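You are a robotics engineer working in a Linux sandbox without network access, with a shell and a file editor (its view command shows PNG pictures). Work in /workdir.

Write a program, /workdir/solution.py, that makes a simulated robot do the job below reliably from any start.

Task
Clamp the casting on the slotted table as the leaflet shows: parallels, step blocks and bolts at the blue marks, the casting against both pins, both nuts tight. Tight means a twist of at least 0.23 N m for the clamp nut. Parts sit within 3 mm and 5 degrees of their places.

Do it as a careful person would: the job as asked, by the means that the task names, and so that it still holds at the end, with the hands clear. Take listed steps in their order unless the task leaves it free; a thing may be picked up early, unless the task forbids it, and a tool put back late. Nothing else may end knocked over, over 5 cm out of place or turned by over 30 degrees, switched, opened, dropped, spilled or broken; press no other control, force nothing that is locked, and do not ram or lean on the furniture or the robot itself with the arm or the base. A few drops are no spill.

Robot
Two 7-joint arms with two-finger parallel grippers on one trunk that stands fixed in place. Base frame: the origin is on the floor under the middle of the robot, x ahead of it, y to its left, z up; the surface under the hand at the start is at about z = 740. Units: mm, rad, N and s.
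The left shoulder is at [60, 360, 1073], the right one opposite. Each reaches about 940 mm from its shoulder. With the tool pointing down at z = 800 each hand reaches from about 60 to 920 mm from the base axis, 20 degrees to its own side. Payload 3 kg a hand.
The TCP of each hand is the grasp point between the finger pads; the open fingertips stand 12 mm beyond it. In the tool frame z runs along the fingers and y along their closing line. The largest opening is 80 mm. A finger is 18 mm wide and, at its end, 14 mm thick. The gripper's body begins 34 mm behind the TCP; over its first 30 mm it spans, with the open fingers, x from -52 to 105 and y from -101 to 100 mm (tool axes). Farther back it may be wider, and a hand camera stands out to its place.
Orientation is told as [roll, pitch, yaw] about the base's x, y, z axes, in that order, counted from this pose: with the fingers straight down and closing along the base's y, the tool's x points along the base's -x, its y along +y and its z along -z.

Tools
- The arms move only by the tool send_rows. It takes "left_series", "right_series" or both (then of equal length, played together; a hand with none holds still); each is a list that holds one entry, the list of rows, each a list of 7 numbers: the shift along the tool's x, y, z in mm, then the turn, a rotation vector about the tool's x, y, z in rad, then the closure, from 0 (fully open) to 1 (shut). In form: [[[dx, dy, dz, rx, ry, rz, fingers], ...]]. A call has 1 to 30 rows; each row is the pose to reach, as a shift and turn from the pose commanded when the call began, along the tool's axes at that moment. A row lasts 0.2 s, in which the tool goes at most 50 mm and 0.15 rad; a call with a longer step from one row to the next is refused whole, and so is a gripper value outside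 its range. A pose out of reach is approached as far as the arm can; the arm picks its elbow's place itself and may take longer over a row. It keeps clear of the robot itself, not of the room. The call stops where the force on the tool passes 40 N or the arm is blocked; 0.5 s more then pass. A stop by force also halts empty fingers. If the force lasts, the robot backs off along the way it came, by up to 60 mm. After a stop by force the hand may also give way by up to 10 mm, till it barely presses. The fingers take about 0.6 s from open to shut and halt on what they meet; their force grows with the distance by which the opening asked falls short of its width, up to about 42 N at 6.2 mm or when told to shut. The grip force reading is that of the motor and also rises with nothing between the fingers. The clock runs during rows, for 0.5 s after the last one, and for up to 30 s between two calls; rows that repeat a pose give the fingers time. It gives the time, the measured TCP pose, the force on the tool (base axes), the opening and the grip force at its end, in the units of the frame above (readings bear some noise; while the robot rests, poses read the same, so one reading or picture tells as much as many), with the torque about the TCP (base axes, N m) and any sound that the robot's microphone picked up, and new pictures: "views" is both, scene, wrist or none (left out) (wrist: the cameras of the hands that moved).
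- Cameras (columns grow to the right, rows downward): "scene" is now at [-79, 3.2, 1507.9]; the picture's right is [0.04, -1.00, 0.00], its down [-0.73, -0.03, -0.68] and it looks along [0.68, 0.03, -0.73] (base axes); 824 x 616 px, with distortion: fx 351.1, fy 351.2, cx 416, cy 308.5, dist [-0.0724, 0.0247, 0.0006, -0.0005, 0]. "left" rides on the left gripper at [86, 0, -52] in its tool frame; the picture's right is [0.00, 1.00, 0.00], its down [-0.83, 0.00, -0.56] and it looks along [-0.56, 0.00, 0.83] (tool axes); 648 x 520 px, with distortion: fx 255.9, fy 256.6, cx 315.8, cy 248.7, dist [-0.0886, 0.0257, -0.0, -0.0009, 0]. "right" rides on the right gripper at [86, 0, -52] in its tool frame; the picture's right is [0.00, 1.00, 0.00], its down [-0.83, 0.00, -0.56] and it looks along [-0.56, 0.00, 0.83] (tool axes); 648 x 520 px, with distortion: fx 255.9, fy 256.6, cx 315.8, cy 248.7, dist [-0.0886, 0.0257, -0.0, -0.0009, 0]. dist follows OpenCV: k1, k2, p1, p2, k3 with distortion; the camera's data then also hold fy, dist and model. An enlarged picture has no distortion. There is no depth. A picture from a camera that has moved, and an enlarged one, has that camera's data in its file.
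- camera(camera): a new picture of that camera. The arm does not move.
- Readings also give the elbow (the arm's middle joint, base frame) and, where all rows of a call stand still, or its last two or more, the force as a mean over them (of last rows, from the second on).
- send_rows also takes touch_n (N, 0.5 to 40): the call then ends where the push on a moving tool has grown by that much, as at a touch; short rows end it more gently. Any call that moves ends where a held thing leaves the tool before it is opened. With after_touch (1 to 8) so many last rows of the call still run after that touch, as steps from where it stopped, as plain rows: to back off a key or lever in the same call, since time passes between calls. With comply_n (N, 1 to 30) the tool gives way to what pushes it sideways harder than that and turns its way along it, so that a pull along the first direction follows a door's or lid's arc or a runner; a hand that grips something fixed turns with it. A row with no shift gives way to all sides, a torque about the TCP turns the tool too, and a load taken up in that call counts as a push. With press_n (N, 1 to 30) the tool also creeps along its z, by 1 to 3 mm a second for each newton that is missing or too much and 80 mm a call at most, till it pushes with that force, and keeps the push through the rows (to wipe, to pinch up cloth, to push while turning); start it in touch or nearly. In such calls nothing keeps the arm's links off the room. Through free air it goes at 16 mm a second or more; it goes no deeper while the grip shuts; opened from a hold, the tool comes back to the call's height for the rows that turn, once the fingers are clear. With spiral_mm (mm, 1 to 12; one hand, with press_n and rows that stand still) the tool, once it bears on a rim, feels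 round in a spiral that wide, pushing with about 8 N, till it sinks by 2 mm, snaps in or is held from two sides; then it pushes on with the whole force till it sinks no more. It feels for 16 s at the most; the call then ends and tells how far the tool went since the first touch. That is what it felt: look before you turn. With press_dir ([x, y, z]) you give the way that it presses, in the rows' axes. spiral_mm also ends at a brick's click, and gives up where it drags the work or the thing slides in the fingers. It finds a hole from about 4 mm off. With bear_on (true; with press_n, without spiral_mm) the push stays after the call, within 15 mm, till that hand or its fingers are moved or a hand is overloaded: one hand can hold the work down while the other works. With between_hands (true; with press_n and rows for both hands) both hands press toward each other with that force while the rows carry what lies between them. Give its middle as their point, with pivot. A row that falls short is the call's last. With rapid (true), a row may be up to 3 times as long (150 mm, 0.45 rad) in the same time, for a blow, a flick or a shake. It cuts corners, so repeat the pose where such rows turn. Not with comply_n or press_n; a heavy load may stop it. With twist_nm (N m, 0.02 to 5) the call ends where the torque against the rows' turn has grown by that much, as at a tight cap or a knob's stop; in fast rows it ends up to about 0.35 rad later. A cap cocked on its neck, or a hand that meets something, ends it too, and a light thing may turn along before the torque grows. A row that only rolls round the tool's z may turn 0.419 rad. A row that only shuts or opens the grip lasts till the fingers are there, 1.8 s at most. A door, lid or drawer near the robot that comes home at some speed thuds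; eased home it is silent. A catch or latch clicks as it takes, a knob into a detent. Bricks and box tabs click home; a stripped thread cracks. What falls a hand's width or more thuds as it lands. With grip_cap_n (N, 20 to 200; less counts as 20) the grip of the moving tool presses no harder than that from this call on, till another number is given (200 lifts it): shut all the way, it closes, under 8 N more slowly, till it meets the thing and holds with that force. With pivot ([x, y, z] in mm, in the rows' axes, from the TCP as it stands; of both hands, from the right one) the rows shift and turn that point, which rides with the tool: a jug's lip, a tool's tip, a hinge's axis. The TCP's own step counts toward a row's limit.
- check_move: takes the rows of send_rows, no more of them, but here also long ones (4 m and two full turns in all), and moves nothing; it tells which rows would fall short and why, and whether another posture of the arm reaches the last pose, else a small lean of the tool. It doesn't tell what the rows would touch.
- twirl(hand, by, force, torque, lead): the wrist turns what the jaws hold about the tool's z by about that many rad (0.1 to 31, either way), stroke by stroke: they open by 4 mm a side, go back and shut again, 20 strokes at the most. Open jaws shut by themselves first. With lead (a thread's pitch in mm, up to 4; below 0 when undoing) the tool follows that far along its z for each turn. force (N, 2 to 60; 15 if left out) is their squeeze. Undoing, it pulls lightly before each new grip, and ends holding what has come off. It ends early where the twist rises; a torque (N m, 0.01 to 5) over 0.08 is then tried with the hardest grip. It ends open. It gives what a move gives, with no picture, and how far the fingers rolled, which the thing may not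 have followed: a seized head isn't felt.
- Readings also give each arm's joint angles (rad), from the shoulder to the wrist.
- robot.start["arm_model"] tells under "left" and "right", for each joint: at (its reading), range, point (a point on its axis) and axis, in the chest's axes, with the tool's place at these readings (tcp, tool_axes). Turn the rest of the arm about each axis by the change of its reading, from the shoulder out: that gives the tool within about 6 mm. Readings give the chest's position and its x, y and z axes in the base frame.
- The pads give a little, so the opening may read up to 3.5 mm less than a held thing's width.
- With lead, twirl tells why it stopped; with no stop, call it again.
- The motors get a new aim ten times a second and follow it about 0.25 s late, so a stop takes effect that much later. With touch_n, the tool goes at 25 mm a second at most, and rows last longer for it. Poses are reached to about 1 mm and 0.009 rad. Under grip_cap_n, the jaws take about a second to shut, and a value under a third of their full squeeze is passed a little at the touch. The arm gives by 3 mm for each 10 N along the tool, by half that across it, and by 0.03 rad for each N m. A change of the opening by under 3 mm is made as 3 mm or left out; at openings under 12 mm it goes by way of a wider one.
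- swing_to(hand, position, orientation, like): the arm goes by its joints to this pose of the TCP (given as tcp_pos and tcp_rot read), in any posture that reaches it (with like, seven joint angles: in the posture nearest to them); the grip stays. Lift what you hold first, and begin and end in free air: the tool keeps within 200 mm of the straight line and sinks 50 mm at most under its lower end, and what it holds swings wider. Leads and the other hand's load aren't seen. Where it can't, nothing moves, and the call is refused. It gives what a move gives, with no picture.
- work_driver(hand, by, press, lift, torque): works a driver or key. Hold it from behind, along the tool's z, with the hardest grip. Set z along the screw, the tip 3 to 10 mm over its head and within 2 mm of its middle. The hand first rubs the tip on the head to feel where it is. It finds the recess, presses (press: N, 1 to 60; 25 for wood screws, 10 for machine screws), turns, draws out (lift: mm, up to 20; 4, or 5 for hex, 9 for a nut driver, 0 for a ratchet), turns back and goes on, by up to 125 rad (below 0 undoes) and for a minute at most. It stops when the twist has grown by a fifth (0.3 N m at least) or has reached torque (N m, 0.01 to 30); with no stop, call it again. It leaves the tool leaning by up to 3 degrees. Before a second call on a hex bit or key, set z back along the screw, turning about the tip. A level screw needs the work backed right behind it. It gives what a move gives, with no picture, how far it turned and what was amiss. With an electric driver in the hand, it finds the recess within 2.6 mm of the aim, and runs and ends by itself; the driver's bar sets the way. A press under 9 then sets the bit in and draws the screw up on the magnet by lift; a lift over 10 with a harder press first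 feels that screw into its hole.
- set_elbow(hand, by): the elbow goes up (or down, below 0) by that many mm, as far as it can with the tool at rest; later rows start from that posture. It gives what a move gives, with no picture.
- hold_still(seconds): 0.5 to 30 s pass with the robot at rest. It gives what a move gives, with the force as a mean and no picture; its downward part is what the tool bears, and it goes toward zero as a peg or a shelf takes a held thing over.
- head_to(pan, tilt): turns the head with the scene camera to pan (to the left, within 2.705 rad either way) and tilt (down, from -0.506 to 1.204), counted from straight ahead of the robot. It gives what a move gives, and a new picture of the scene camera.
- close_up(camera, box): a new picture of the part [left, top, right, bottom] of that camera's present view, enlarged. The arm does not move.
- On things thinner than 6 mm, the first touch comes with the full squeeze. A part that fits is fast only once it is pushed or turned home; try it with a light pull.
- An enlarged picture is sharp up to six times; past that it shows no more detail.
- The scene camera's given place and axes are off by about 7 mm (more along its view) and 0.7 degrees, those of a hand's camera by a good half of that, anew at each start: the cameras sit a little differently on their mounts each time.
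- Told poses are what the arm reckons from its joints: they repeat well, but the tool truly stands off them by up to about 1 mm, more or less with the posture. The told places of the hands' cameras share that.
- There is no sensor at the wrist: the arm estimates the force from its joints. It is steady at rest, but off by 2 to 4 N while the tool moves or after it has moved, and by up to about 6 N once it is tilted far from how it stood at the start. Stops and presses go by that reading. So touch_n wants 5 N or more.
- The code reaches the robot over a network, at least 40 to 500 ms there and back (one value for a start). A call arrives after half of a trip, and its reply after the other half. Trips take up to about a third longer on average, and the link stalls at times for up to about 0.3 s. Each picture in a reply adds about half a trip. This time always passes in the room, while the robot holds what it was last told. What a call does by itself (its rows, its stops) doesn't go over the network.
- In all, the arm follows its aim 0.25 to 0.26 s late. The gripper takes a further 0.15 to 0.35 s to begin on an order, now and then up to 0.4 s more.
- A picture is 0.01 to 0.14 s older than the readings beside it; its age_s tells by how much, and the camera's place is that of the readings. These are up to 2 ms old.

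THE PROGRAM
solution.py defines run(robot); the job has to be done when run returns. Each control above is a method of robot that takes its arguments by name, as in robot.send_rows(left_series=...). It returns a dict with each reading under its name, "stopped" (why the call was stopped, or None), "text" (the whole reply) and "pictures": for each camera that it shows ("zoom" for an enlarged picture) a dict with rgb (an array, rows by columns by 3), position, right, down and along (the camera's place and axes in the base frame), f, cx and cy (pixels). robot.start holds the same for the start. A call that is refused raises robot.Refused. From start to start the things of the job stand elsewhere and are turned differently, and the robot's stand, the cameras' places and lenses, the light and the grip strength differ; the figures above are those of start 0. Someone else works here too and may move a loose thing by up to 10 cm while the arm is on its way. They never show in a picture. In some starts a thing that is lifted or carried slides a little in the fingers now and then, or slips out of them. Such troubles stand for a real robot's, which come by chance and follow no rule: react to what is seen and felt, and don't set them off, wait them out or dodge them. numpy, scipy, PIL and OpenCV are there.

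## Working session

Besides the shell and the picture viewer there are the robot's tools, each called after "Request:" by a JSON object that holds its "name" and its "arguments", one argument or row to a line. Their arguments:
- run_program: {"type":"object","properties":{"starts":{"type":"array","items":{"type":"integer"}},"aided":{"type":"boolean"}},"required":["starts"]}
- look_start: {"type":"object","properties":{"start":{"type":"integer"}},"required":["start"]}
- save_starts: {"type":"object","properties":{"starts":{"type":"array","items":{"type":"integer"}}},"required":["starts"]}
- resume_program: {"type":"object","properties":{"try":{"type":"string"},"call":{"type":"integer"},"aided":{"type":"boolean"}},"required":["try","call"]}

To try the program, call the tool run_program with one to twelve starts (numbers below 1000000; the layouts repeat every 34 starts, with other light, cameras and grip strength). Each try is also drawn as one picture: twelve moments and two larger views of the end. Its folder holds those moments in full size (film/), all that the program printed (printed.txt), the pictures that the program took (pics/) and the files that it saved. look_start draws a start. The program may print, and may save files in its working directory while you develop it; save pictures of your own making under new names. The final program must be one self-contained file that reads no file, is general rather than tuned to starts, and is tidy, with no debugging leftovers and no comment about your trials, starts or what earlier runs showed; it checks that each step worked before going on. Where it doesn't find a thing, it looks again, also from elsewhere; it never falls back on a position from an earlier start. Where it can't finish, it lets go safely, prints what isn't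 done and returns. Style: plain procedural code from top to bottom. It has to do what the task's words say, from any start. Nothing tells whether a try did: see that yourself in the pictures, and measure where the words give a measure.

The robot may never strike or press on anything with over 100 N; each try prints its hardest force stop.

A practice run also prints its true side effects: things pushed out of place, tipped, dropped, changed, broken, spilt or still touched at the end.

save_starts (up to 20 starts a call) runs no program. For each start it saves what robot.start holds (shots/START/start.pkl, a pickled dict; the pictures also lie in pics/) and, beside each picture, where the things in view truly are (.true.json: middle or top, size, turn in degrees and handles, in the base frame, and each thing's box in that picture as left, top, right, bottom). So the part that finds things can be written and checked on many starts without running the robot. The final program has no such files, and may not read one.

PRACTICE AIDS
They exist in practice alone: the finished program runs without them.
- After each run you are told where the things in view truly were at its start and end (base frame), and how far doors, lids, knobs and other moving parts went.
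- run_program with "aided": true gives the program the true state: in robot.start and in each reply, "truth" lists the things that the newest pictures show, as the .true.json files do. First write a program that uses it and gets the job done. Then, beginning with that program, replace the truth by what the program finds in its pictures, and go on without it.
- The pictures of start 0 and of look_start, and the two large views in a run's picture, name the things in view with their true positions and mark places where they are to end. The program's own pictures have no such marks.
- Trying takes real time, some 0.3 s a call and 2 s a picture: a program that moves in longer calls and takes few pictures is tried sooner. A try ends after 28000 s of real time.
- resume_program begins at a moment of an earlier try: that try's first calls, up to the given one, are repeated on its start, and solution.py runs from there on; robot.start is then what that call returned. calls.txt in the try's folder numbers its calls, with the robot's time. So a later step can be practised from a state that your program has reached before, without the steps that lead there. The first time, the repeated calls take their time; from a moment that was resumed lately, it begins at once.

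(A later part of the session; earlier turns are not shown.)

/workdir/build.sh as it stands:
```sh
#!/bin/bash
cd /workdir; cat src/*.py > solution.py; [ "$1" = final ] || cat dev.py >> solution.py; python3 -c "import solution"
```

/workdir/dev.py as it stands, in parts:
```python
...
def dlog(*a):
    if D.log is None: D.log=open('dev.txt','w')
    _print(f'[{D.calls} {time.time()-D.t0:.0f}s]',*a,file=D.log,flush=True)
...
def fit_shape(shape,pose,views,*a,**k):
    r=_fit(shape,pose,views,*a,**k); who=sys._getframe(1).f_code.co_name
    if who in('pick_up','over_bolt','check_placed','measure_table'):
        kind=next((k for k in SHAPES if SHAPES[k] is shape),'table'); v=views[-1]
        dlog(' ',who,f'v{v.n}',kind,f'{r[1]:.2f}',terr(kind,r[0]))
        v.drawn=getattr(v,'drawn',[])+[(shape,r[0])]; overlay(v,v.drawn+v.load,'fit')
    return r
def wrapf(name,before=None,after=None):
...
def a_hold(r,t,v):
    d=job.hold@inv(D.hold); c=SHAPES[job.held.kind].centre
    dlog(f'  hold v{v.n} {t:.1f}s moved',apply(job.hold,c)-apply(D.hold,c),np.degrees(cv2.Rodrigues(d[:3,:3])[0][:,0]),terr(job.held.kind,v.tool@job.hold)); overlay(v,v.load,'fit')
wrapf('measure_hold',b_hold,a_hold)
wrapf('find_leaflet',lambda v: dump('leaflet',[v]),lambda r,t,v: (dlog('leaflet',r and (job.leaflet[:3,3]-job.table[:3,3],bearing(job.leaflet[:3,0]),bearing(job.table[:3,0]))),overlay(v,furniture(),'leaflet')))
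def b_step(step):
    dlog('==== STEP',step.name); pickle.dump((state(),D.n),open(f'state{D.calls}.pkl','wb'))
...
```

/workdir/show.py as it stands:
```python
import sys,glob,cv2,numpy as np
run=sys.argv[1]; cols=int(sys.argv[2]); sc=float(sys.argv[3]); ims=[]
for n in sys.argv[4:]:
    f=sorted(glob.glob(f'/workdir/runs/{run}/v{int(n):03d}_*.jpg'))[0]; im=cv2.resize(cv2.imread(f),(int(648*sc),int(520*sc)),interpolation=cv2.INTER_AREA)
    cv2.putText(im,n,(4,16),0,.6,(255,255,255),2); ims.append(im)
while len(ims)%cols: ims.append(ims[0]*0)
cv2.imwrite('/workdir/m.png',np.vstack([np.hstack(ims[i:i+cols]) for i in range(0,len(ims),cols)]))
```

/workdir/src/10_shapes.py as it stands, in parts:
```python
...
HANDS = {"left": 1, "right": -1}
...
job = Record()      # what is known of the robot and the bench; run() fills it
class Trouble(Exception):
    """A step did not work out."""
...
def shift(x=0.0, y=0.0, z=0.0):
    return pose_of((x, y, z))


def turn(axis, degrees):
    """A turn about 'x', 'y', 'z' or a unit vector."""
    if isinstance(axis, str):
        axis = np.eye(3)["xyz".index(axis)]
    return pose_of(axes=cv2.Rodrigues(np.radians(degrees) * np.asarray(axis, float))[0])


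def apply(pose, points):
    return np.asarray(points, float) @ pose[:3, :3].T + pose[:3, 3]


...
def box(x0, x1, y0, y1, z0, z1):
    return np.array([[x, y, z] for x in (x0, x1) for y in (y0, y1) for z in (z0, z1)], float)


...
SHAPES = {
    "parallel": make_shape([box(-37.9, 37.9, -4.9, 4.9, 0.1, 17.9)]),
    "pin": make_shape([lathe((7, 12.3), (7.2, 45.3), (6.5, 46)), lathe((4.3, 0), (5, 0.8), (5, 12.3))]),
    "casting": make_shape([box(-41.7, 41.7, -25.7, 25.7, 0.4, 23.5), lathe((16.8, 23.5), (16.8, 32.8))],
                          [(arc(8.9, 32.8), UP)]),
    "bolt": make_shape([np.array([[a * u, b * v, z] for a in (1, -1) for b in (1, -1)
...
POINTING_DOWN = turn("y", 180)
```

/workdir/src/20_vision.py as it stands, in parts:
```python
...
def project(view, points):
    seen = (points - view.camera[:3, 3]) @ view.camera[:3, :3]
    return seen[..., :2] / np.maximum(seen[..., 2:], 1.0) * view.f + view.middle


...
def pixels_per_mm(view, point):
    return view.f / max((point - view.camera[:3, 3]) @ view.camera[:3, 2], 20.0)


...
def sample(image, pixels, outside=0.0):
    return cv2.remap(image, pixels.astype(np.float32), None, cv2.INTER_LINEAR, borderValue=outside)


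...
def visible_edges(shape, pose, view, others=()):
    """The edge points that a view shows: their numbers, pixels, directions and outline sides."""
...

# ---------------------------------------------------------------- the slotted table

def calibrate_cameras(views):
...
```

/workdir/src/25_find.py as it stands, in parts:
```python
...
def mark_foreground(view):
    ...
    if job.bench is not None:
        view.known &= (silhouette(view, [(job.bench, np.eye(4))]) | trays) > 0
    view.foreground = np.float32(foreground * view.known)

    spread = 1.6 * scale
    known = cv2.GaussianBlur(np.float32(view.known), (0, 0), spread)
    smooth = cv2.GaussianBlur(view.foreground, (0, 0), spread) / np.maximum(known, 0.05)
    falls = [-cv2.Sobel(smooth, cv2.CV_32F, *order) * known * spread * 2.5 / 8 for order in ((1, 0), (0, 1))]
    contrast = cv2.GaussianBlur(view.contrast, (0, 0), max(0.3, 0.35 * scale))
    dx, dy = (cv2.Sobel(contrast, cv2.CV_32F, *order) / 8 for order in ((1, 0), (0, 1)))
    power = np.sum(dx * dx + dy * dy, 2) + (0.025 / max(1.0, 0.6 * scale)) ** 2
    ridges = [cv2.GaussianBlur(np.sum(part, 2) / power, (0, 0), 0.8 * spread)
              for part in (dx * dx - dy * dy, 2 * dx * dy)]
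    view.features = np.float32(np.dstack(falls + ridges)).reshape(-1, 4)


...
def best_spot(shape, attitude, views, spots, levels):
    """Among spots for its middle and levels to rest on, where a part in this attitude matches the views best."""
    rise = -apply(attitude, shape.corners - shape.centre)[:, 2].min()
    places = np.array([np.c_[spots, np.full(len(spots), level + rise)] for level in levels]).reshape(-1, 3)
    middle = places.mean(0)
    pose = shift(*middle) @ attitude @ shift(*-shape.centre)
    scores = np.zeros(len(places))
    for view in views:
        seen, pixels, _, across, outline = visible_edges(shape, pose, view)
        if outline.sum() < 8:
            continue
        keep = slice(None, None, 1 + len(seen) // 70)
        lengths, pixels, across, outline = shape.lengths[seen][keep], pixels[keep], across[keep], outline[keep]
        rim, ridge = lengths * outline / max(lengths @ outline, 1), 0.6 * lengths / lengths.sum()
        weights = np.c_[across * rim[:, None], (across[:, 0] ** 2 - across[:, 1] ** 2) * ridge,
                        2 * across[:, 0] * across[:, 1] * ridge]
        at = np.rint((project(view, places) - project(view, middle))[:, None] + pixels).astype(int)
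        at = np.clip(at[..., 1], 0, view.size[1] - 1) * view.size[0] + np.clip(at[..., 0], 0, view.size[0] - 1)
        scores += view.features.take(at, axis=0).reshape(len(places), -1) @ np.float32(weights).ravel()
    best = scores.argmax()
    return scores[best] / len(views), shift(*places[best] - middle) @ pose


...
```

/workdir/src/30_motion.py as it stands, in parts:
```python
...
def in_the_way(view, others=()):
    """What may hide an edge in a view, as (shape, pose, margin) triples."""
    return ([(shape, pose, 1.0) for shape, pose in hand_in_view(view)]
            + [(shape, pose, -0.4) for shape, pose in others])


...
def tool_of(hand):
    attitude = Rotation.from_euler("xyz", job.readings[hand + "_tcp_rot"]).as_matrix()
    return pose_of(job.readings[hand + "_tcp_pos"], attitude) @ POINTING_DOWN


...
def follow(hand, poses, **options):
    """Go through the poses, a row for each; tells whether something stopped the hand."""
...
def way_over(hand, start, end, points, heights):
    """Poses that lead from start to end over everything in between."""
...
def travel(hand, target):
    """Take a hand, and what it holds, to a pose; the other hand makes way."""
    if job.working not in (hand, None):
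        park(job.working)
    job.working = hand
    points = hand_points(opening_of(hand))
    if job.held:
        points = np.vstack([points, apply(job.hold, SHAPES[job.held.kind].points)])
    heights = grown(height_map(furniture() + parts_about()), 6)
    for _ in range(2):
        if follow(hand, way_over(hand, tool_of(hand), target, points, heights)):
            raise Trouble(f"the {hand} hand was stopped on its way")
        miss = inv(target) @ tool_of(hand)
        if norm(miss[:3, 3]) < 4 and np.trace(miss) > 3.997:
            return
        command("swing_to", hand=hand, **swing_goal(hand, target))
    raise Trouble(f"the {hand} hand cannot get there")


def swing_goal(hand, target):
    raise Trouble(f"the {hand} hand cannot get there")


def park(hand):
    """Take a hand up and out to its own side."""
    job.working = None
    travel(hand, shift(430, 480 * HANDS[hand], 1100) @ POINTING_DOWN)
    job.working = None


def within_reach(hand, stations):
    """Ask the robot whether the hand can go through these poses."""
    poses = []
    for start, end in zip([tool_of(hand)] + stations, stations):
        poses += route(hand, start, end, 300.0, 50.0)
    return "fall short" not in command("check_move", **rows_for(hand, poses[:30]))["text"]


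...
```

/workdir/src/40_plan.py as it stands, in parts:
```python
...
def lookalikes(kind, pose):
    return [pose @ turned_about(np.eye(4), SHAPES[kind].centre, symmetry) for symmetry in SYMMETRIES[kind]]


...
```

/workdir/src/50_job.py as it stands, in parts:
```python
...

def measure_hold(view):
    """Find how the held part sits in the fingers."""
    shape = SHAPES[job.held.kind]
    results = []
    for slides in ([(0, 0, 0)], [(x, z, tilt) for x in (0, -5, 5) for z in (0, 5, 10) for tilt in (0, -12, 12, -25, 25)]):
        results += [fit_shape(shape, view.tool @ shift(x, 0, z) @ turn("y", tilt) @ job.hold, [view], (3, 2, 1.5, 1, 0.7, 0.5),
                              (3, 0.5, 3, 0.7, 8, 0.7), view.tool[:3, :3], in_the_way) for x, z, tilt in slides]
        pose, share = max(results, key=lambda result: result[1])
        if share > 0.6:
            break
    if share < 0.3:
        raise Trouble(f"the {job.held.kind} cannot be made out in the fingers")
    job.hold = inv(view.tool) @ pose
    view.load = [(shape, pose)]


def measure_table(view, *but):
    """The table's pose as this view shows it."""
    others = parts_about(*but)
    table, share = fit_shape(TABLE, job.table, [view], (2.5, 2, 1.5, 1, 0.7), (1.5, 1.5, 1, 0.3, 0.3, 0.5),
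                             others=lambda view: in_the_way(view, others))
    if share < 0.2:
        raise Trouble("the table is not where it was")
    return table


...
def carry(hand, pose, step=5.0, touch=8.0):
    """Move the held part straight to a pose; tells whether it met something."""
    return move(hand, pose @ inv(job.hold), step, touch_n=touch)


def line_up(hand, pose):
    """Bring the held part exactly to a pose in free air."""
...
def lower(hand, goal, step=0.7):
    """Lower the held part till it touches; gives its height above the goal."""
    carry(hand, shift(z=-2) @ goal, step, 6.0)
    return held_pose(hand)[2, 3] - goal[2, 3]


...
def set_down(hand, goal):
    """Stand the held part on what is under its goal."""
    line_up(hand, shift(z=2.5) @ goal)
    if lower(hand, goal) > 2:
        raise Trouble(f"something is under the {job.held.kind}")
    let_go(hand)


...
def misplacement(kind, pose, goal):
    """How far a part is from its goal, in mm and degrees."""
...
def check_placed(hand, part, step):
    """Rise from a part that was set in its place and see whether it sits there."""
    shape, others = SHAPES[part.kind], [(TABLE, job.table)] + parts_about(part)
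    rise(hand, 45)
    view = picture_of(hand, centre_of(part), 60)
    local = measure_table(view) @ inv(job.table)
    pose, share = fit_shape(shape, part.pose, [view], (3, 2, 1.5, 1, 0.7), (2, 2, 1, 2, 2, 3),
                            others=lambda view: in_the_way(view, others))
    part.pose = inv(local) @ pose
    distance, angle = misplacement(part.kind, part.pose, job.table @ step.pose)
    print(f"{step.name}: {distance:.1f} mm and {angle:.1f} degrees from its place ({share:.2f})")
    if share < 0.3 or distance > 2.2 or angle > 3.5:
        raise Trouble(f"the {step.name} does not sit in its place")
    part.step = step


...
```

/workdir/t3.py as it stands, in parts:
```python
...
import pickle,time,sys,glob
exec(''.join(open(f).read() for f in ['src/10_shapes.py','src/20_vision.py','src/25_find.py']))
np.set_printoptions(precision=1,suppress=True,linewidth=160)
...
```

View /workdir/m.png

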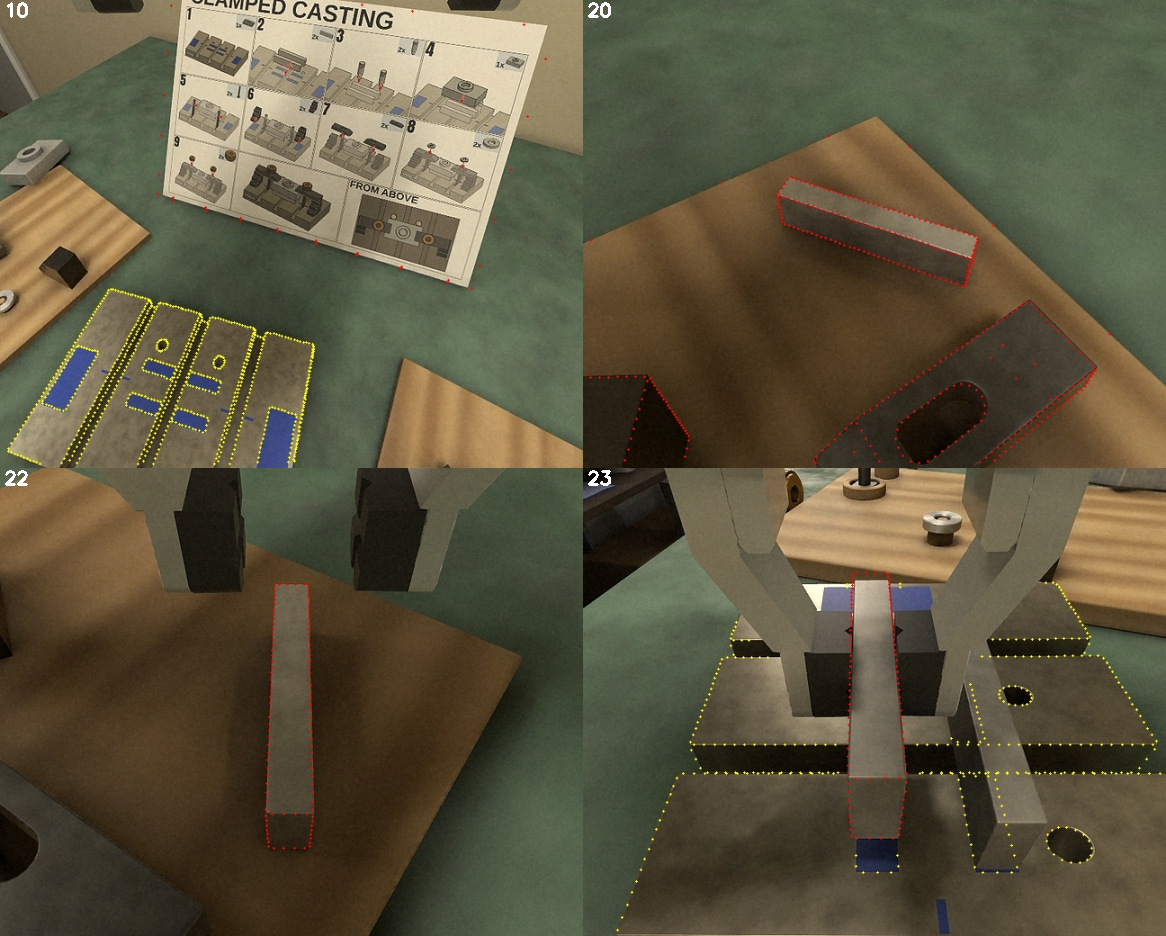

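```bash
cd /workdir && python3 - <<'EOF'
s=open('src/50_job.py').read()
a=s.index('def measure_hold'); b=s.index('def measure_table')
s=s[:a]+'''def measure_hold(view):
    """Find how the held part sits in the fingers; it may have slid since it was taken."""
    shape, axes = SHAPES[job.held.kind], view.tool[:3, :3]
    pose, share = fit_shape(shape, view.tool @ job.hold, [view], (1.2, 1, 0.7, 0.5), (0.5, 0.5, 0.5, 0.4, 0.7, 0.4),
                            axes, in_the_way)
    for slides in ([(0, 0, 0)], [(x, z, tilt) for x in (0, -5, 5) for z in (0, 5, 10) for tilt in (0, -12, 12, -25, 25)]):
        for x, z, tilt in slides:
            other, other_share = fit_shape(shape, view.tool @ shift(x, 0, z) @ turn("y", tilt) @ job.hold, [view],
                                           (3, 2, 1.5, 1, 0.7, 0.5), (3, 0.5, 3, 0.7, 8, 0.7), axes, in_the_way)
            if other_share > share + 0.04:
                pose, share = other, other_share
        if share > 0.7:
            break
    if share < 0.3:
        raise Trouble(f"the {job.held.kind} cannot be made out in the fingers")
    job.hold = inv(view.tool) @ pose
    view.load, view.share = [(shape, pose)], share


'''+s[b:]
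s=s.replace('''    line_up(hand, shift(z=2.5) @ goal)
    if lower(hand, goal) > 2:''','''    line_up(hand, shift(z=3) @ goal)
    if lower(hand, goal) > 3:''')
s=s.replace("carry(hand, shift(z=-2) @ goal, step, 6.0)","carry(hand, shift(z=-3) @ goal, step, 6.0)")
open('src/50_job.py','w').write(s)
s=open('dev.py').read()
s=s.replace("{t:.1f}s moved'","{t:.1f}s {v.share:.2f} moved'")
s=s.replace("def b_step(step):","wrapf('lower',None,lambda r,t,*a: dlog(f'  lower {r:.1f}'))\ndef b_step(step):")
open('dev.py','w').write(s)
s=open('src/10_shapes.py').read()
s=s.replace("box(-37.9, 37.9, -4.9, 4.9, 0.1, 17.9)","box(-38, 38, -5, 5, 0, 18)")
open('src/10_shapes.py','w').write(s)
EOF
./build.sh; echo 008_start0 65 > resume.txt
```

```text
(no output)
```

Request:
{"name": "resume_program", "arguments": {
  "try": "008_start0",
  "call": 65,
  "aided": true
}}

```text
start 0: the program ran to its end; ended at 197 s after 48 calls; force stops 0; side effects: none; picture: runs/009_start0/film.png
truly, at the start (base frame, mm): slotted table middle [654.0, 73.0, 756.0], turned -76.0 degrees; aluminium casting middle [788.0, 478.0, 764.0], turned 18.0 degrees; stop pin middle [577.0, 510.0, 763.0], turned 59.0 degrees; tee bolt middle [557.0, 392.0, 796.0], turned -97.0 degrees; steel parallel middle [814.0, -295.0, 757.0], turned -169.0 degrees; step block middle [688.0, 278.0, 773.0], turned -176.0 degrees; strap clamp middle [663.0, 399.0, 766.0], turned -97.0 degrees; clamp washer middle [631.0, 302.0, 762.0], turned -97.0 degrees; stop pin middle [477.0, -298.0, 763.0], turned 46.0 degrees; tee bolt middle [551.0, -241.0, 796.0], turned -90.0 degrees; steel parallel middle [727.0, -278.0, 761.0], turned -146.0 degrees; step block middle [701.0, -167.0, 773.0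], turned 148.0 degrees; strap clamp middle [656.0, -260.0, 766.0], turned -90.0 degrees; clamp washer middle [636.0, -160.0, 762.0], turned -90.0 degrees; clamp nut middle [497.0, 372.0, 754.0], turned 73.0 degrees; clamp nut middle [580.0, -97.0, 754.0], turned -51.0 degrees
truly, at the end (base frame, mm): slotted table middle [654.0, 73.0, 756.0], turned -76.0 degrees; aluminium casting middle [788.0, 478.0, 764.0], turned 18.0 degrees; stop pin middle [577.0, 510.0, 763.0], turned 59.0 degrees; tee bolt middle [557.0, 392.0, 796.0], turned -97.0 degrees; steel parallel middle [668.0, 78.0, 781.0], turned -76.0 degrees; step block middle [688.0, 278.0, 773.0], turned -176.0 degrees; strap clamp middle [663.0, 399.0, 766.0], turned -97.0 degrees; clamp washer middle [631.0, 302.0, 762.0], turned -97.0 degrees; stop pin middle [477.0, -298.0, 763.0], turned 46.0 degrees; tee bolt middle [551.0, -241.0, 796.0], turned -90.0 degrees; steel parallel middle [640.0, 69.0, 781.0], turned -76.0 degrees; step block middle [701.0, -167.0, 773.0], turned 148.0 degrees; strap clamp middle [656.0, -260.0, 766.0], turned -90.0 degrees; clamp washer middle [636.0, -160.0, 762.0], turned -90.0 degrees; clamp nut middle [497.0, 372.0, 754.0], turned 73.0 degrees; clamp nut middle [580.0, -97.0, 754.0], turned -51.0 degrees
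front parallel: 2.6 mm and 2.4 degrees from its place (0.81)
front parallel: the front parallel does not sit in its place
front parallel: the left hand finds no place to look from
front parallel: the left hand finds no place to look from
front parallel: the left hand finds no place to look from
Not done: the front parallel could not be put in its place
```

```bash
cd /workdir && cut -c1-200 runs/009_start0/dev.txt | head -24; python3 show.py 009_start0 2 0.9 23 24
```

```text
[65 61s] ==== STEP front parallel
[71 67s] stock v20 0.3s strap0.80 parallel0.66 | parallel err [-0.5 -0.5  0.1] tilt 1.0/0 dyaw 0.1
[72 69s] plan parallel 1.7s right cost 6.9 w 10 open 22/14 at [ 0.  0. 15.] lean 1/0
[75 71s]   pick_up v22 parallel 0.92 err [-0.2 -0.6  0.2] tilt 0.5/0 dyaw 0.1
[82 81s]   hold v23 0.0s 0.75 moved [ 0.1 -0.4  0.9] [-0.1 -1.9  0.2] err [0.2 0.2 1.7] tilt 2.0/1 dyaw 0.1
[82 81s]   measure_table v23 table 0.94 err [0.5 0.6 0. ] tilt 0.1/0 dyaw -0.0
[87 87s]   lower 2.5
[90 90s]   measure_table v24 table 0.89 err [ 0.5  1.  -0.1] tilt 0.1/0 dyaw -0.0
[90 90s]   check_placed v24 parallel 0.81 err [0.4 1.  2.5] tilt 2.4/0 dyaw 0.4
[90 90s] # front parallel: 2.6 mm and 2.4 degrees from its place (0.81)
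[90 90s] # front parallel: the front parallel does not sit in its place
[92 91s] NOTE left hand would fall short row 2 (row 2: the arm would meet the other arm; short by 207.0 mm and 0.122 rad; no clear posture reaches the last pose from here)
[93 91s] NOTE left hand would fall short row 2 (row 2: the arm would meet the other arm; short by 198.0 mm and 0.087 rad; no clear posture reaches the last pose from here)
[94 91s] NOTE left hand would fall short row 2 (row 2: the arm would meet the other arm; short by 212.0 mm and 0.227 rad; no clear posture reaches the last pose from here)
[95 92s] NOTE left hand would fall short row 2 (row 2: the arm would meet the other arm; short by 179.0 mm and 0.087 rad; no clear posture reaches the last pose from here)
[96 92s] NOTE left hand would fall short row 2 (row 2: the arm would meet the other arm; short by 215.0 mm and 0.192 rad; no clear posture reaches the last pose from here)
[97 93s] NOTE left hand would fall short row 2 (row 2: the arm would meet the other arm; short by 205.0 mm and 0.14 rad; no clear posture reaches the last pose from here)
[97 93s] # front parallel: the left hand finds no place to look from
[99 94s] NOTE left hand would fall short row 2 (row 2: the arm would meet the other arm; short by 202.0 mm and 0.122 rad; no clear posture reaches the last pose from here)
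[100 94s] NOTE left hand would fall short row 2 (row 2: the arm would meet the other arm; short by 192.0 mm and 0.087 rad; no clear posture reaches the last pose from here)
[101 95s] NOTE left hand would fall short row 2 (row 2: the arm would meet the other arm; short by 185.0 mm and 0.192 rad; no clear posture reaches the last pose from here)
[102 95s] NOTE left hand would fall short row 2 (row 2: the arm would meet the other arm; short by 154.0 mm and 0.07 rad; no clear posture reaches the last pose from here)
[103 95s] NOTE left hand would fall short row 2 (row 2: the arm would meet the other arm; short by 208.0 mm and 0.192 rad; no clear posture reaches the last pose from here; it does with the to
[104 96s] NOTE left hand would fall short row 2 (row 2: the arm would meet the other arm; short by 208.0 mm and 0.14 rad; no clear posture reaches the last pose from here)
```

View /workdir/m.png

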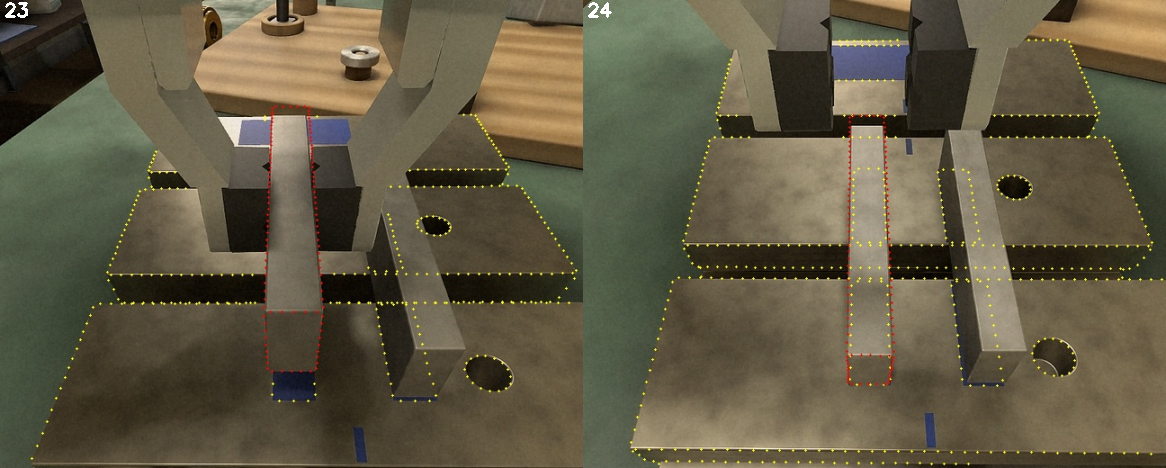

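```bash
cd /workdir && python3 - <<'EOF'
s=open('src/20_vision.py').read()
s=s.replace('''# ---------------------------------------------------------------- the slotted table
''','''def ridges_of(view, scale, spread):
    """The edges of a view, smeared over so many mm, with their directions as doubled angles."""
    contrast = cv2.GaussianBlur(view.contrast, (0, 0), max(0.3, 0.27 * spread * scale))
    dx, dy = (cv2.Sobel(contrast, cv2.CV_32F, *order) / 8 for order in ((1, 0), (0, 1)))
    power = np.sum(dx * dx + dy * dy, 2) + (0.025 / max(1.0, 0.46 * spread * scale)) ** 2
    return [cv2.GaussianBlur(np.sum(part, 2) / power, (0, 0), spread * scale)
            for part in (dx * dx - dy * dy, 2 * dx * dy)]


def doubled(directions):
    return np.c_[directions[:, 0] ** 2 - directions[:, 1] ** 2, 2 * directions[:, 0] * directions[:, 1]]


def likely_poses(shape, poses, shifts, view, others, count=4):
    """Try each pose with each shift in one view; gives the best few to start a fit from."""
    ridges = np.dstack(ridges_of(view, pixels_per_mm(view, apply(poses[0], shape.centre)), 0.5))
    trials = []
    for pose in poses:
        seen, _, _, across, _ = visible_edges(shape, pose, view, others)
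        if len(seen) > 5:
            found = sample(ridges, project(view, apply(pose, shape.points[seen]) + shifts[:, None]))
            scores = np.sum(found * doubled(across), 2) @ shape.lengths[seen] / (shape.lengths[seen].sum() + 10)
            for _ in range(2):
                best = scores.argmax()
                trials.append((scores[best], shift(*shifts[best]) @ pose))
                scores[norm(shifts - shifts[best], axis=1) < 2.5] = -1
    return [pose for _, pose in sorted(trials, key=lambda trial: -trial[0])[:count]]


# ---------------------------------------------------------------- the slotted table
''')
open('src/20_vision.py','w').write(s)
s=open('src/25_find.py').read()
a=s.index('    contrast = cv2.GaussianBlur(view.contrast, (0, 0), max(0.3'); b=s.index('    view.features =')
s=s[:a]+s[b:]
s=s.replace("np.dstack(falls + ridges)","np.dstack(falls + ridges_of(view, scale, 1.3))")
s=s.replace('''        weights = np.c_[across * rim[:, None], (across[:, 0] ** 2 - across[:, 1] ** 2) * ridge,
                        2 * across[:, 0] * across[:, 1] * ridge]''','''        weights = np.c_[across * rim[:, None], doubled(across) * ridge[:, None]]''')
open('src/25_find.py','w').write(s)

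s=open('src/30_motion.py').read()
s=s.replace('''    """Take a hand, and what it holds, to a pose; the other hand makes way."""
    if job.working not in (hand, None):
        park(job.working)
    job.working = hand
''','''    """Take a hand, and what it holds, to a pose."""
''')
a=s.index('    for _ in range(2):\n        if follow'); b=s.index('def within_reach')
s=s[:a]+'''    if follow(hand, way_over(hand, tool_of(hand), target, points, heights)):
        raise Trouble(f"the {hand} hand was stopped on its way")
    miss = inv(target) @ tool_of(hand)
    if norm(miss[:3, 3]) > 4 or np.trace(miss) < 3.997:
        raise Trouble(f"the {hand} hand did not get there")


def park(hand):
    """Take a hand up and out to its own side."""
    rest = shift(430, 480 * HANDS[hand], 1100) @ POINTING_DOWN
    if norm(tool_of(hand) - rest) > 10:
        travel(hand, rest)


def take_over(hand):
    """Make this the working hand; the other makes way."""
    if job.working not in (hand, None):
        park(job.working)
    job.working = hand


'''+s[b:]
s=s.replace('''    poses = []
    for start, end in zip([tool_of''','''    take_over(hand)
    poses = []
    for start, end in zip([tool_of''')
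open('src/30_motion.py','w').write(s)

s=open('src/50_job.py').read()
a=s.index('def measure_hold'); b=s.index('def measure_table')
s=s[:a]+'''def measure_hold(view):
    """Find how the held part sits in the fingers; it may have slid since it was taken."""
    shape, axes = SHAPES[job.held.kind], view.tool[:3, :3]
    tilted = [view.tool @ turn("y", tilt) @ job.hold for tilt in np.arange(-30, 30.1, 2)]
    slides = np.mgrid[-12:12.1:0.8, 0:1, -8:16.1:0.8].reshape(3, -1).T @ axes.T
    starts = [view.tool @ job.hold] + likely_poses(shape, tilted, slides, view, in_the_way(view), 6)
    fits = [fit_shape(shape, start, [view], (1.2, 1, 0.7, 0.5), (0.7, 0.5, 0.7, 0.5, 1.5, 0.5), axes, in_the_way)
            for start in starts]
    pose, share = max(fits, key=lambda fit: fit[1] - 0.01 * misplacement(job.held.kind, fit[0], starts[0])[0] ** 0.5)
    if share < 0.3:
        raise Trouble(f"the {job.held.kind} cannot be made out in the fingers")
    job.hold = inv(view.tool) @ pose
    view.load, view.share = [(shape, pose)], share


'''+s[b:]
a=s.index('    pose, share = fit_shape(shape, part.pose, [view], (3, 2, 1.5, 1, 0.7), (2, 2, 1'); b=s.index('    part.pose = inv(local) @ pose')
s=s[:a]+'''    goal = local @ job.table @ step.pose
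    seated = min(lookalikes(part.kind, goal), key=lambda pose: norm(pose - part.pose))
    pose, share = max((fit_shape(shape, start, [view], reaches, (2, 2, 0.2, 0.3, 0.3, 3),
                                 others=lambda view: in_the_way(view, others))
                       for start in (seated, shift(*(part.pose - seated)[:2, 3]) @ seated)
                       for reaches in ((3, 2, 1.5, 1, 0.7), (1, 1, 0.7))), key=lambda fit: fit[1])
'''+s[b:]
open('src/50_job.py','w').write(s)
EOF
./build.sh
```

```text
(no output)
```

Request:
{"name": "resume_program", "arguments": {
  "try": "008_start0",
  "call": 65,
  "aided": true
}}

```text
start 0: the program ran to its end; ended at 1258 s after 496 calls; force stops 0; side effects: none; picture: runs/010_start0/film.png
truly, at the start (base frame, mm): slotted table middle [654.0, 73.0, 756.0], turned -76.0 degrees; aluminium casting middle [788.0, 478.0, 764.0], turned 18.0 degrees; stop pin middle [577.0, 510.0, 763.0], turned 59.0 degrees; tee bolt middle [557.0, 392.0, 796.0], turned -97.0 degrees; steel parallel middle [814.0, -295.0, 757.0], turned -169.0 degrees; step block middle [688.0, 278.0, 773.0], turned -176.0 degrees; strap clamp middle [663.0, 399.0, 766.0], turned -97.0 degrees; clamp washer middle [631.0, 302.0, 762.0], turned -97.0 degrees; stop pin middle [477.0, -298.0, 763.0], turned 46.0 degrees; tee bolt middle [551.0, -241.0, 796.0], turned -90.0 degrees; steel parallel middle [727.0, -278.0, 761.0], turned -146.0 degrees; step block middle [701.0, -167.0, 773.0], turned 148.0 degrees; strap clamp middle [656.0, -260.0, 766.0], turned -90.0 degrees; clamp washer middle [636.0, -160.0, 762.0], turned -90.0 degrees; clamp nut middle [497.0, 372.0, 754.0], turned 73.0 degrees; clamp nut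 middle [580.0, -97.0, 754.0], turned -51.0 degrees
truly, at the end (base frame, mm): slotted table middle [654.0, 73.0, 756.0], turned -76.0 degrees; aluminium casting middle [654.0, 74.0, 806.0], turned -76.0 degrees; stop pin middle [680.0, 110.0, 783.0], turned 60.0 degrees; tee bolt middle [639.0, 131.0, 798.0], turned -172.0 degrees; steel parallel middle [672.0, 78.0, 781.0], turned -77.0 degrees; step block middle [619.0, 166.0, 793.0], turned -76.0 degrees; strap clamp middle [638.0, 140.0, 820.0], turned 101.0 degrees; clamp washer middle [639.0, 132.0, 829.0], turned -125.0 degrees; tee bolt middle [669.0, 16.0, 797.0], turned -76.0 degrees; steel parallel middle [641.0, 70.0, 781.0], turned -77.0 degrees; step block middle [667.0, -26.0, 793.0], turned -77.0 degrees; strap clamp middle [671.0, 7.0, 820.0], turned -74.0 degrees; clamp washer middle [668.0, 15.0, 829.0], turned -78.0 degrees; clamp nut middle [497.0, 372.0, 754.0], turned 73.0 degrees; clamp nut middle [639.0, 131.0, 840.0], turned 30.0 degrees; clamp parts board middle [653.0, 355.0, 752.0], turned -97.0 degrees
(0.83)
pin height 0.33719871760149545
right pin: 0.8 mm and 0.0 degrees from its place (0.80)
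pin height 0.7717966437423911
left pin: 0.6 mm and 0.0 degrees from its place (0.74)
casting: 1.3 mm and 0.3 degrees from its place (0.79)
bolt top height 0.9878071186611805
left bolt: 0.9 mm and 0.0 degrees from its place (0.75)
right bolt: the bolt slipped out
bolt top height 0.8319739405285418
right bolt: 1.0 mm and 0.3 degrees from its place (0.85)
right step block: 0.3 mm and 0.1 degrees from its place (0.87)
left step block: 0.4 mm and 0.3 degrees from its place (0.91)
height 0.33113512411455304
left strap: 0.4 mm and 0.2 degrees from its place (0.85)
height 0.6501855993495838
right strap: 1.4 mm and 0.6 degrees from its place (0.83)
height -0.8313297227340399
right washer: 0.4 mm and 0.0 degrees from its place (0.84)
height -1.35417763899477
left washer: 0.4 mm and 0.0 degrees from its place (0.81)
nut height 7.170783348498958 8.016202481210485
TWIRL None ['stopped', 'text', 'time', 'fingers rolled', 'strokes', 'truth', 'pictures'] th: 37.3
right_grip_force: 0.0
right_joint angles: [-1.063, -0.66, 0.648, 2.492, 0.405, 1.227, -0.667]
right_elbow: [35.1, -211.9, 1362.9]
chest position: [0.1, -0.1, 1073.0]
chest axes: [[1.0, 0.0, 0.0], [0.0, 1.0, 0.0], [0.0, 0.0, 1.0]]
head pan, tilt: [0.0, 0.82]
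fingers rolled: 19.373
strokes: 7 [-0.9  1.6  3.4]
TWIRL None ['stopped', 'text', 'time', 'fingers rolled', 'strokes', 'truth', 'pictures'] h: 37.3
right_grip_force: 0.1
right_joint angles: [-1.059, -0.658, 0.646, 2.492, 0.403, 1.227, -0.665]
right_elbow: [34.0, -212.9, 1363.0]
chest position: [0.1, -0.1, 1073.0]
chest axes: [[1.0, 0.0, 0.0], [0.0, 1.0, 0.0], [0.0, 0.0, 1.0]]
head pan, tilt: [0.0, 0.82]
fingers rolled: 15.708
strokes: 6 [-1.4  2.2  0.4]
TWIRL None ['stopped', 'text', 'time', 'fingers rolled', 'strokes', 'truth', 'pictures'] dth: 37.3
right_grip_force: 0.0
right_joint angles: [-1.054, -0.656, 0.642, 2.492, 0.4, 1.225, -0.661]
right_elbow: [34.1, -214.0, 1363.9]
chest position: [0.1, -0.1, 1073.0]
chest axes: [[1.0, 0.0, 0.0], [0.0, 1.0, 0.0], [0.0, 0.0, 1.0]]
head pan, tilt: [0.0, 0.82]
fingers rolled: 15.708
strokes: 6 [-1.   0.9  2.1]
left nut: 1.4 mm and 0.1 degrees from its place (0.79)
right nut: the left hand finds no place to look from
right nut: the left hand finds no place to look from
right nut: the left hand finds no place to look from
right nut: the left hand finds no place to look from
Not done: the right nut could not be put in its place
```

```bash
cd /workdir && grep -v "^right_\|^chest\|^head\|^left_" runs/010_start0/dev.txt | sed 's/^\[\([0-9]*\) [0-9]*s\]/\1/' | cut -c1-170 | grep -v "measure_table\|^[0-9]* #.*degrees" | head -130
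```

```text
65 ==== STEP front parallel
71 stock v20 0.4s strap0.80 parallel0.67 | parallel err [-0.4 -0.5  0.3] tilt 1.0/0 dyaw 0.1
72 plan parallel 1.8s right cost 6.9 w 10 open 22/14 at [ 0.  0. 15.] lean 1/0
75   pick_up v22 parallel 0.93 err [ 0.  -0.7  0.4] tilt 0.4/0 dyaw 0.1
82   hold v23 0.2s 0.84 moved [-0.2 -0.3 -0.4] [-0.1 -0.3 -0.3] err [-0.   0.3  0.4] tilt 0.0/0 dyaw 0.4
87   lower 0.4
90 ==== STEP right pin
96 stock v25 0.3s pin0.88 strap0.80 bolt0.73 | pin err [0.2 0.  0.5] tilt 0.1/0 dyaw 41.0
97 plan pin 1.7s right cost 4.2 w 14 open 26/23 at [-0.3 -0.1 32.9] lean 5/5
100   pick_up v27 pin 0.88 err [ 0.1 -0.1  0.4] tilt 0.1/0 dyaw 41.1
107   hold v28 0.2s 0.82 moved [ 0.  -0.5  0.5] [ 0.1 -0.1 -0. ] err [-0.2 -1.1  0.5] tilt 0.3/0 dyaw 42.0
113   lower 0.3
113 # pin height 0.33719871760149545
116 ==== STEP left pin
123 stock v30 0.3s pin0.86 | pin err [-0.   0.1  0.8] tilt 0.1/0 dyaw 40.3
124 plan pin 1.9s left cost 4.3 w 14 open 26/23 at [ 0.   0.  32.9] lean 0/0
127   pick_up v32 pin 0.84 err [ 0.2 -0.1  0.8] tilt 0.2/0 dyaw 40.3
134   hold v33 0.2s 0.74 moved [-0.2 -0.2  0.2] [ 0.1 -1.1  0. ] err [ 0.4 -0.3  0.2] tilt 1.3/0 dyaw 41.7
140   lower 0.8
140 # pin height 0.7717966437423911
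143 ==== STEP casting
149 stock v35 0.5s casting0.87 | casting err [ 0.1 -0.3 -0.3] tilt 9.4/10 dyaw 0.5
150 plan casting 2.1s left cost 4.0 w 52 open 64/61 at [-0.3  0.  16.2] lean 8/5
153   pick_up v37 casting 0.83 err [ 0.5 -0.4 -0.1] tilt 9.7/10 dyaw 0.6
160   hold v38 0.5s 0.80 moved [-0.3 -0.8 -0.2] [ 0.3  1.1 -0. ] err [ 0.1 -1.1  0.4] tilt 1.0/1 dyaw 0.3
163   lower 0.8
168 ==== STEP left bolt
174 stock v40 0.5s washer0.85 strap0.79 bolt0.74 nut0.45 | bolt err [-0.1  0.3  0.3] tilt 0.3/0 dyaw -0.7
175 plan bolt 2.6s left cost 4.7 w 10 open 22/19 at [ 0.   0.  54.4] lean 0/0
178   pick_up v42 bolt 0.77 err [0.2 0.2 0.3] tilt 0.4/0 dyaw -0.6
185   hold v43 0.3s 0.79 moved [-0.5 -0.6 -0.4] [ 0.  -0.2 -0. ] err [-0.3 -0.3  0.8] tilt 0.4/1 dyaw 0.3
190   lower 1.0
190 # bolt top height 0.9878071186611805
201 ==== STEP right bolt
208 stock v45 0.5s washer0.82 block0.80 strap0.77 bolt0.76 | bolt err [ 0.6 -0.  -0.7] tilt 0.3/0 dyaw 0.5
209 plan bolt 2.4s right cost 4.6 w 10 open 22/19 at [ 0.   0.  75.4] lean 0/0
212   pick_up v47 bolt 0.82 err [ 0.9  0.1 -0.5] tilt 0.6/0 dyaw 0.6
218 STOP send_rows stopped in row 1 (right hand): the held thing left the tool; the commanded pose is now the measured one
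218 # right bolt: the bolt slipped out
225 stock v48 0.4s washer0.83 block0.81 strap0.79 nut0.73 bolt0.70 
231 stock v50 0.5s washer0.80 block0.81 strap0.79 bolt0.77 | bolt err [ 0.3 -0.8 -0. ] tilt 0.3/0 dyaw -0.6
232 plan bolt 2.5s right cost 4.6 w 10 open 22/19 at [ 0.   0.  75.4] lean 0/0
235   pick_up v52 bolt 0.82 err [ 0.5 -0.5  0. ] tilt 0.4/0 dyaw -0.6
242   hold v53 0.3s 0.85 moved [ 0.1 -0.2 -0.2] [-0.   0.3 -0.1] err [ 0.8 -0.   0.6] tilt 0.2/1 dyaw 0.2
247   lower 0.8
247 # bolt top height 0.8319739405285418
258 ==== STEP right step block
264 stock v55 0.4s washer0.66 block0.56 strap0.79 | block err [ 0.2 -0.7  0.1] tilt 0.1/0 dyaw 0.4
265 plan block 2.9s right cost 5.3 w 36 open 48/45 at [ 6.   0.  28.4] lean 0/0
268   pick_up v57 block 0.94 err [ 0.2 -1.1 -0.1] tilt 0.2/0 dyaw 0.9
275   hold v58 0.3s 0.91 moved [-0.3 -0.2 -1.1] [-0.   0.4 -0.1] err [-0.4  1.1  0.7] tilt 0.6/0 dyaw -0.3
279   lower 0.3
282 ==== STEP left step block
289 stock v60 0.5s washer0.88 block0.88 strap0.79 | block err [ 0.6 -0.4 -0.3] tilt 0.4/0 dyaw 0.6
290 plan block 2.7s left cost 7.3 w 24 open 36/33 at [-0.9  0.  27.3] lean 15/15
293   pick_up v62 block 0.93 err [-0.4 -0.6 -0.3] tilt 0.5/0 dyaw 0.4
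300   hold v63 0.3s 0.90 moved [-1.1 -0.4  0.7] [ 0.   0.6 -0.1] err [ 1.8 -0.  -0. ] tilt 0.7/1 dyaw 0.1
305   lower -0.1
308 ==== STEP left strap
314 stock v65 0.6s strap0.83 | strap err [0.8 0.  0.7] tilt 0.3/0 dyaw 0.2
315 plan strap 1.6s left cost 6.0 w 26 open 38/35 at [-5.4  0.   9.3] lean 5/5
318   pick_up v67 strap 0.90 err [1.3 0.7 0.6] tilt 0.2/0 dyaw -0.1
326   hold v68 0.3s 0.87 moved [-0.5 -0.4 -0.3] [-0.2 -0.5 -0.1] err [ 0.2 -1.3 -0.4] tilt 0.3/0 dyaw -0.0
326   over_bolt v68 bolt 0.68 err [ 0.9 -0.5 -0.6] tilt 0.2/0 dyaw -0.0
332   lower 0.3
332 # height 0.33113512411455304
335 ==== STEP right strap
342 stock v70 0.8s washer0.66 | strap err [ 0.9 -0.1 -0. ] tilt 0.5/0 dyaw 0.4
348 stock v72 0.6s washer0.85 nut0.77 strap0.79 
354 stock v74 0.8s washer0.85 | strap err [ 0.7 -0.   0.1] tilt 0.2/0 dyaw 0.6
361 stock v76 0.9s washer0.73 nut0.84 washer0.73 
367 stock v78 0.9s washer0.86 nut0.30 
373 stock v80 1.4s  | strap err [-230.5  303.2  -63.8] tilt 14.1/0 dyaw -18.6
380 stock v82 1.6s washer0.73 strap0.78 
386 stock v84 0.9s washer0.75 | strap err [ 0.9 -0.  -0.1] tilt 0.4/0 dyaw 0.8
393 stock v86 0.3s nut0.30 
400 stock v88 1.4s washer0.82 nut0.76 strap0.83 
406 stock v90 0.6s washer0.82 strap0.79 | strap err [ 0.6 -0.2  0.5] tilt 0.3/0 dyaw 0.7
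407 plan strap 2.4s right cost 5.1 w 26 open 38/35 at [-5.1  0.   9.4] lean 0/0
410   pick_up v92 strap 0.91 err [0.8 0.6 0.4] tilt 0.3/0 dyaw 0.7
417   hold v93 0.3s 0.89 moved [ 0.5 -0.5 -0.1] [ 0.   0.2 -0.4] err [0.5 1.  0.5] tilt 0.1/0 dyaw 0.6
417   over_bolt v93 bolt 0.78 err [ 0.3  0.  -0.7] tilt 0.3/0 dyaw -0.7
421   lower 0.7
421 # height 0.6501855993495838
424 ==== STEP right washer
430 stock v95 0.3s washer0.91 nut0.76 | washer err [-0.4 -0.3  0.8] tilt 1.3/0 dyaw 6.9
431 plan washer 1.0s right cost 11.6 w 25 open 37/34 at [ 0.   0.  13.5] lean 1/0
434   pick_up v97 washer 0.88 err [-0.2 -0.3  1. ] tilt 1.1/0 dyaw 6.9
441   hold v98 0.1s 0.78 moved [-1.4 -0.3  2.4] [ 0.  -0.9  0. ] err [ 2.2  1.  -0.4] tilt 1.1/0 dyaw 3.1
441   over_bolt v98 bolt 0.80 err [ 0.4 -0.5 -0.1] tilt 0.4/0 dyaw -0.8
447   lower -0.8
447 # height -0.8313297227340399
450 ==== STEP left washer
457 stock v100 0.3s washer0.89 | washer err [0.5 0.3 0.7] tilt 1.8/0 dyaw 0.6
458 plan washer 1.0s left cost 11.7 w 25 open 37/34 at [ 0.   0.  13.5] lean 2/0
461   pick_up v102 washer 0.87 err [0.5 0.1 0.8] tilt 1.4/0 dyaw 0.6
468   hold v103 0.1s 0.75 moved [-2.2 -0.4  1.7] [ 0.  -0.5  0. ] err [ 2.5 -1.7 -1.6] tilt 1.0/1 dyaw 1.1
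468   over_bolt v103 bolt 0.66 err [ 1.2 -0.7 -0.3] tilt 0.2/0 dyaw -0.1
474   lower -1.4
474 # height -1.35417763899477
477 ==== STEP left nut
484 stock v105 0.4s nut0.83 | nut err [-0.3 -0.4  0.5] tilt 55.7/54 dyaw -40.9
484 plan nut 0.0s None
485 plan nut 1.0s right cost 10.8 w 28 open 40/37 at [-0.1  1.9 17.6] lean 26/30
488   pick_up v107 nut 0.81 err [-0.2  0.1  0.6] tilt 54.9/54 dyaw -40.6
495   hold v108 0.2s 0.88 moved [ 1.  -0.1 -1.6] [ 0.1 -4.1 -0. ] err [-1.2 -1.3  1.6] tilt 4.1/1 dyaw -27.4
500   lower 2.3
508 stock v109 0.4s nut0.90 | nut err [-0.1  0.1  0. ] tilt 1.0/0 dyaw 35.2
510 plan nut 3.0s left cost 5.3 w 28 open 40/37 at [ 0.   0.  15.8] lean 1/0
513   pick_up v111 nut 0.86 err [-0.2 -0.2 -0.3] tilt 1.1/0 dyaw 35.3
520   hold v112 0.2s 0.74 moved [-0.6 -0.7 -0.4] [ 0.  -0.2  0. ] err [ 0.6 -0.8 -0.5] tilt 0.1/1 dyaw 34.7
520   over_bolt v112 bolt 0.70 err [ 0.6 -0.5 -0.1] tilt 0.1/0 dyaw -0.1
525   lower 7.2
525 # nut height 7.170783348498958 8.016202481210485
526 # TWIRL None ['stopped', 'text', 'time', 'fingers rolled', 'strokes', 'truth', 'pictures'] th: 37.3
fingers rolled: 19.373
strokes: 7 [-0.9  1.6  3.4]
527 # TWIRL None ['stopped', 'text', 'time', 'fingers rolled', 'strokes', 'truth', 'pictures'] h: 37.3
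fingers rolled: 15.708
strokes: 6 [-1.4  2.2  0.4]
528 # TWIRL None ['stopped', 'text', 'time', 'fingers rolled', 'strokes', 'truth', 'pictures'] dth: 37.3
fingers rolled: 15.708
strokes: 6 [-1.   0.9  2.1]
531 ==== STEP right nut
532 NOTE left hand would fall short row 4, 5, 6 (row 4: joint 7 at its end (1 is at the shoulder); short by 21.0 mm and 2.461 rad; another posture of the arm reaches the 
533 NOTE left hand would fall short row 5, 6 (row 5: joint 7 at its end (1 is at the shoulder); short by 16.0 mm and 1.902 rad; another posture of the arm reaches the las
534 NOTE left hand would fall short row 5, 6, 7 (row 5: joint 7 at its end (1 is at the shoulder); short by 13.0 mm and 2.059 rad; another posture of the arm reaches the 
535 NOTE left hand would fall short row 4, 5, 6 (row 4: joint 2, 7 at its end (1 is at the shoulder); short by 22.0 mm and 2.513 rad; another posture of the arm reaches t
536 NOTE left hand would fall short row 5, 6, 7 (row 5: joint 7 at its end (1 is at the shoulder); short by 15.0 mm and 2.182 rad; another posture of the arm reaches the 
537 NOTE left hand would fall short row 4, 5, 6 (row 4: joint 2, 7 at its end (1 is at the shoulder); short by 20.0 mm and 2.426 rad; another posture of the arm reaches t
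```

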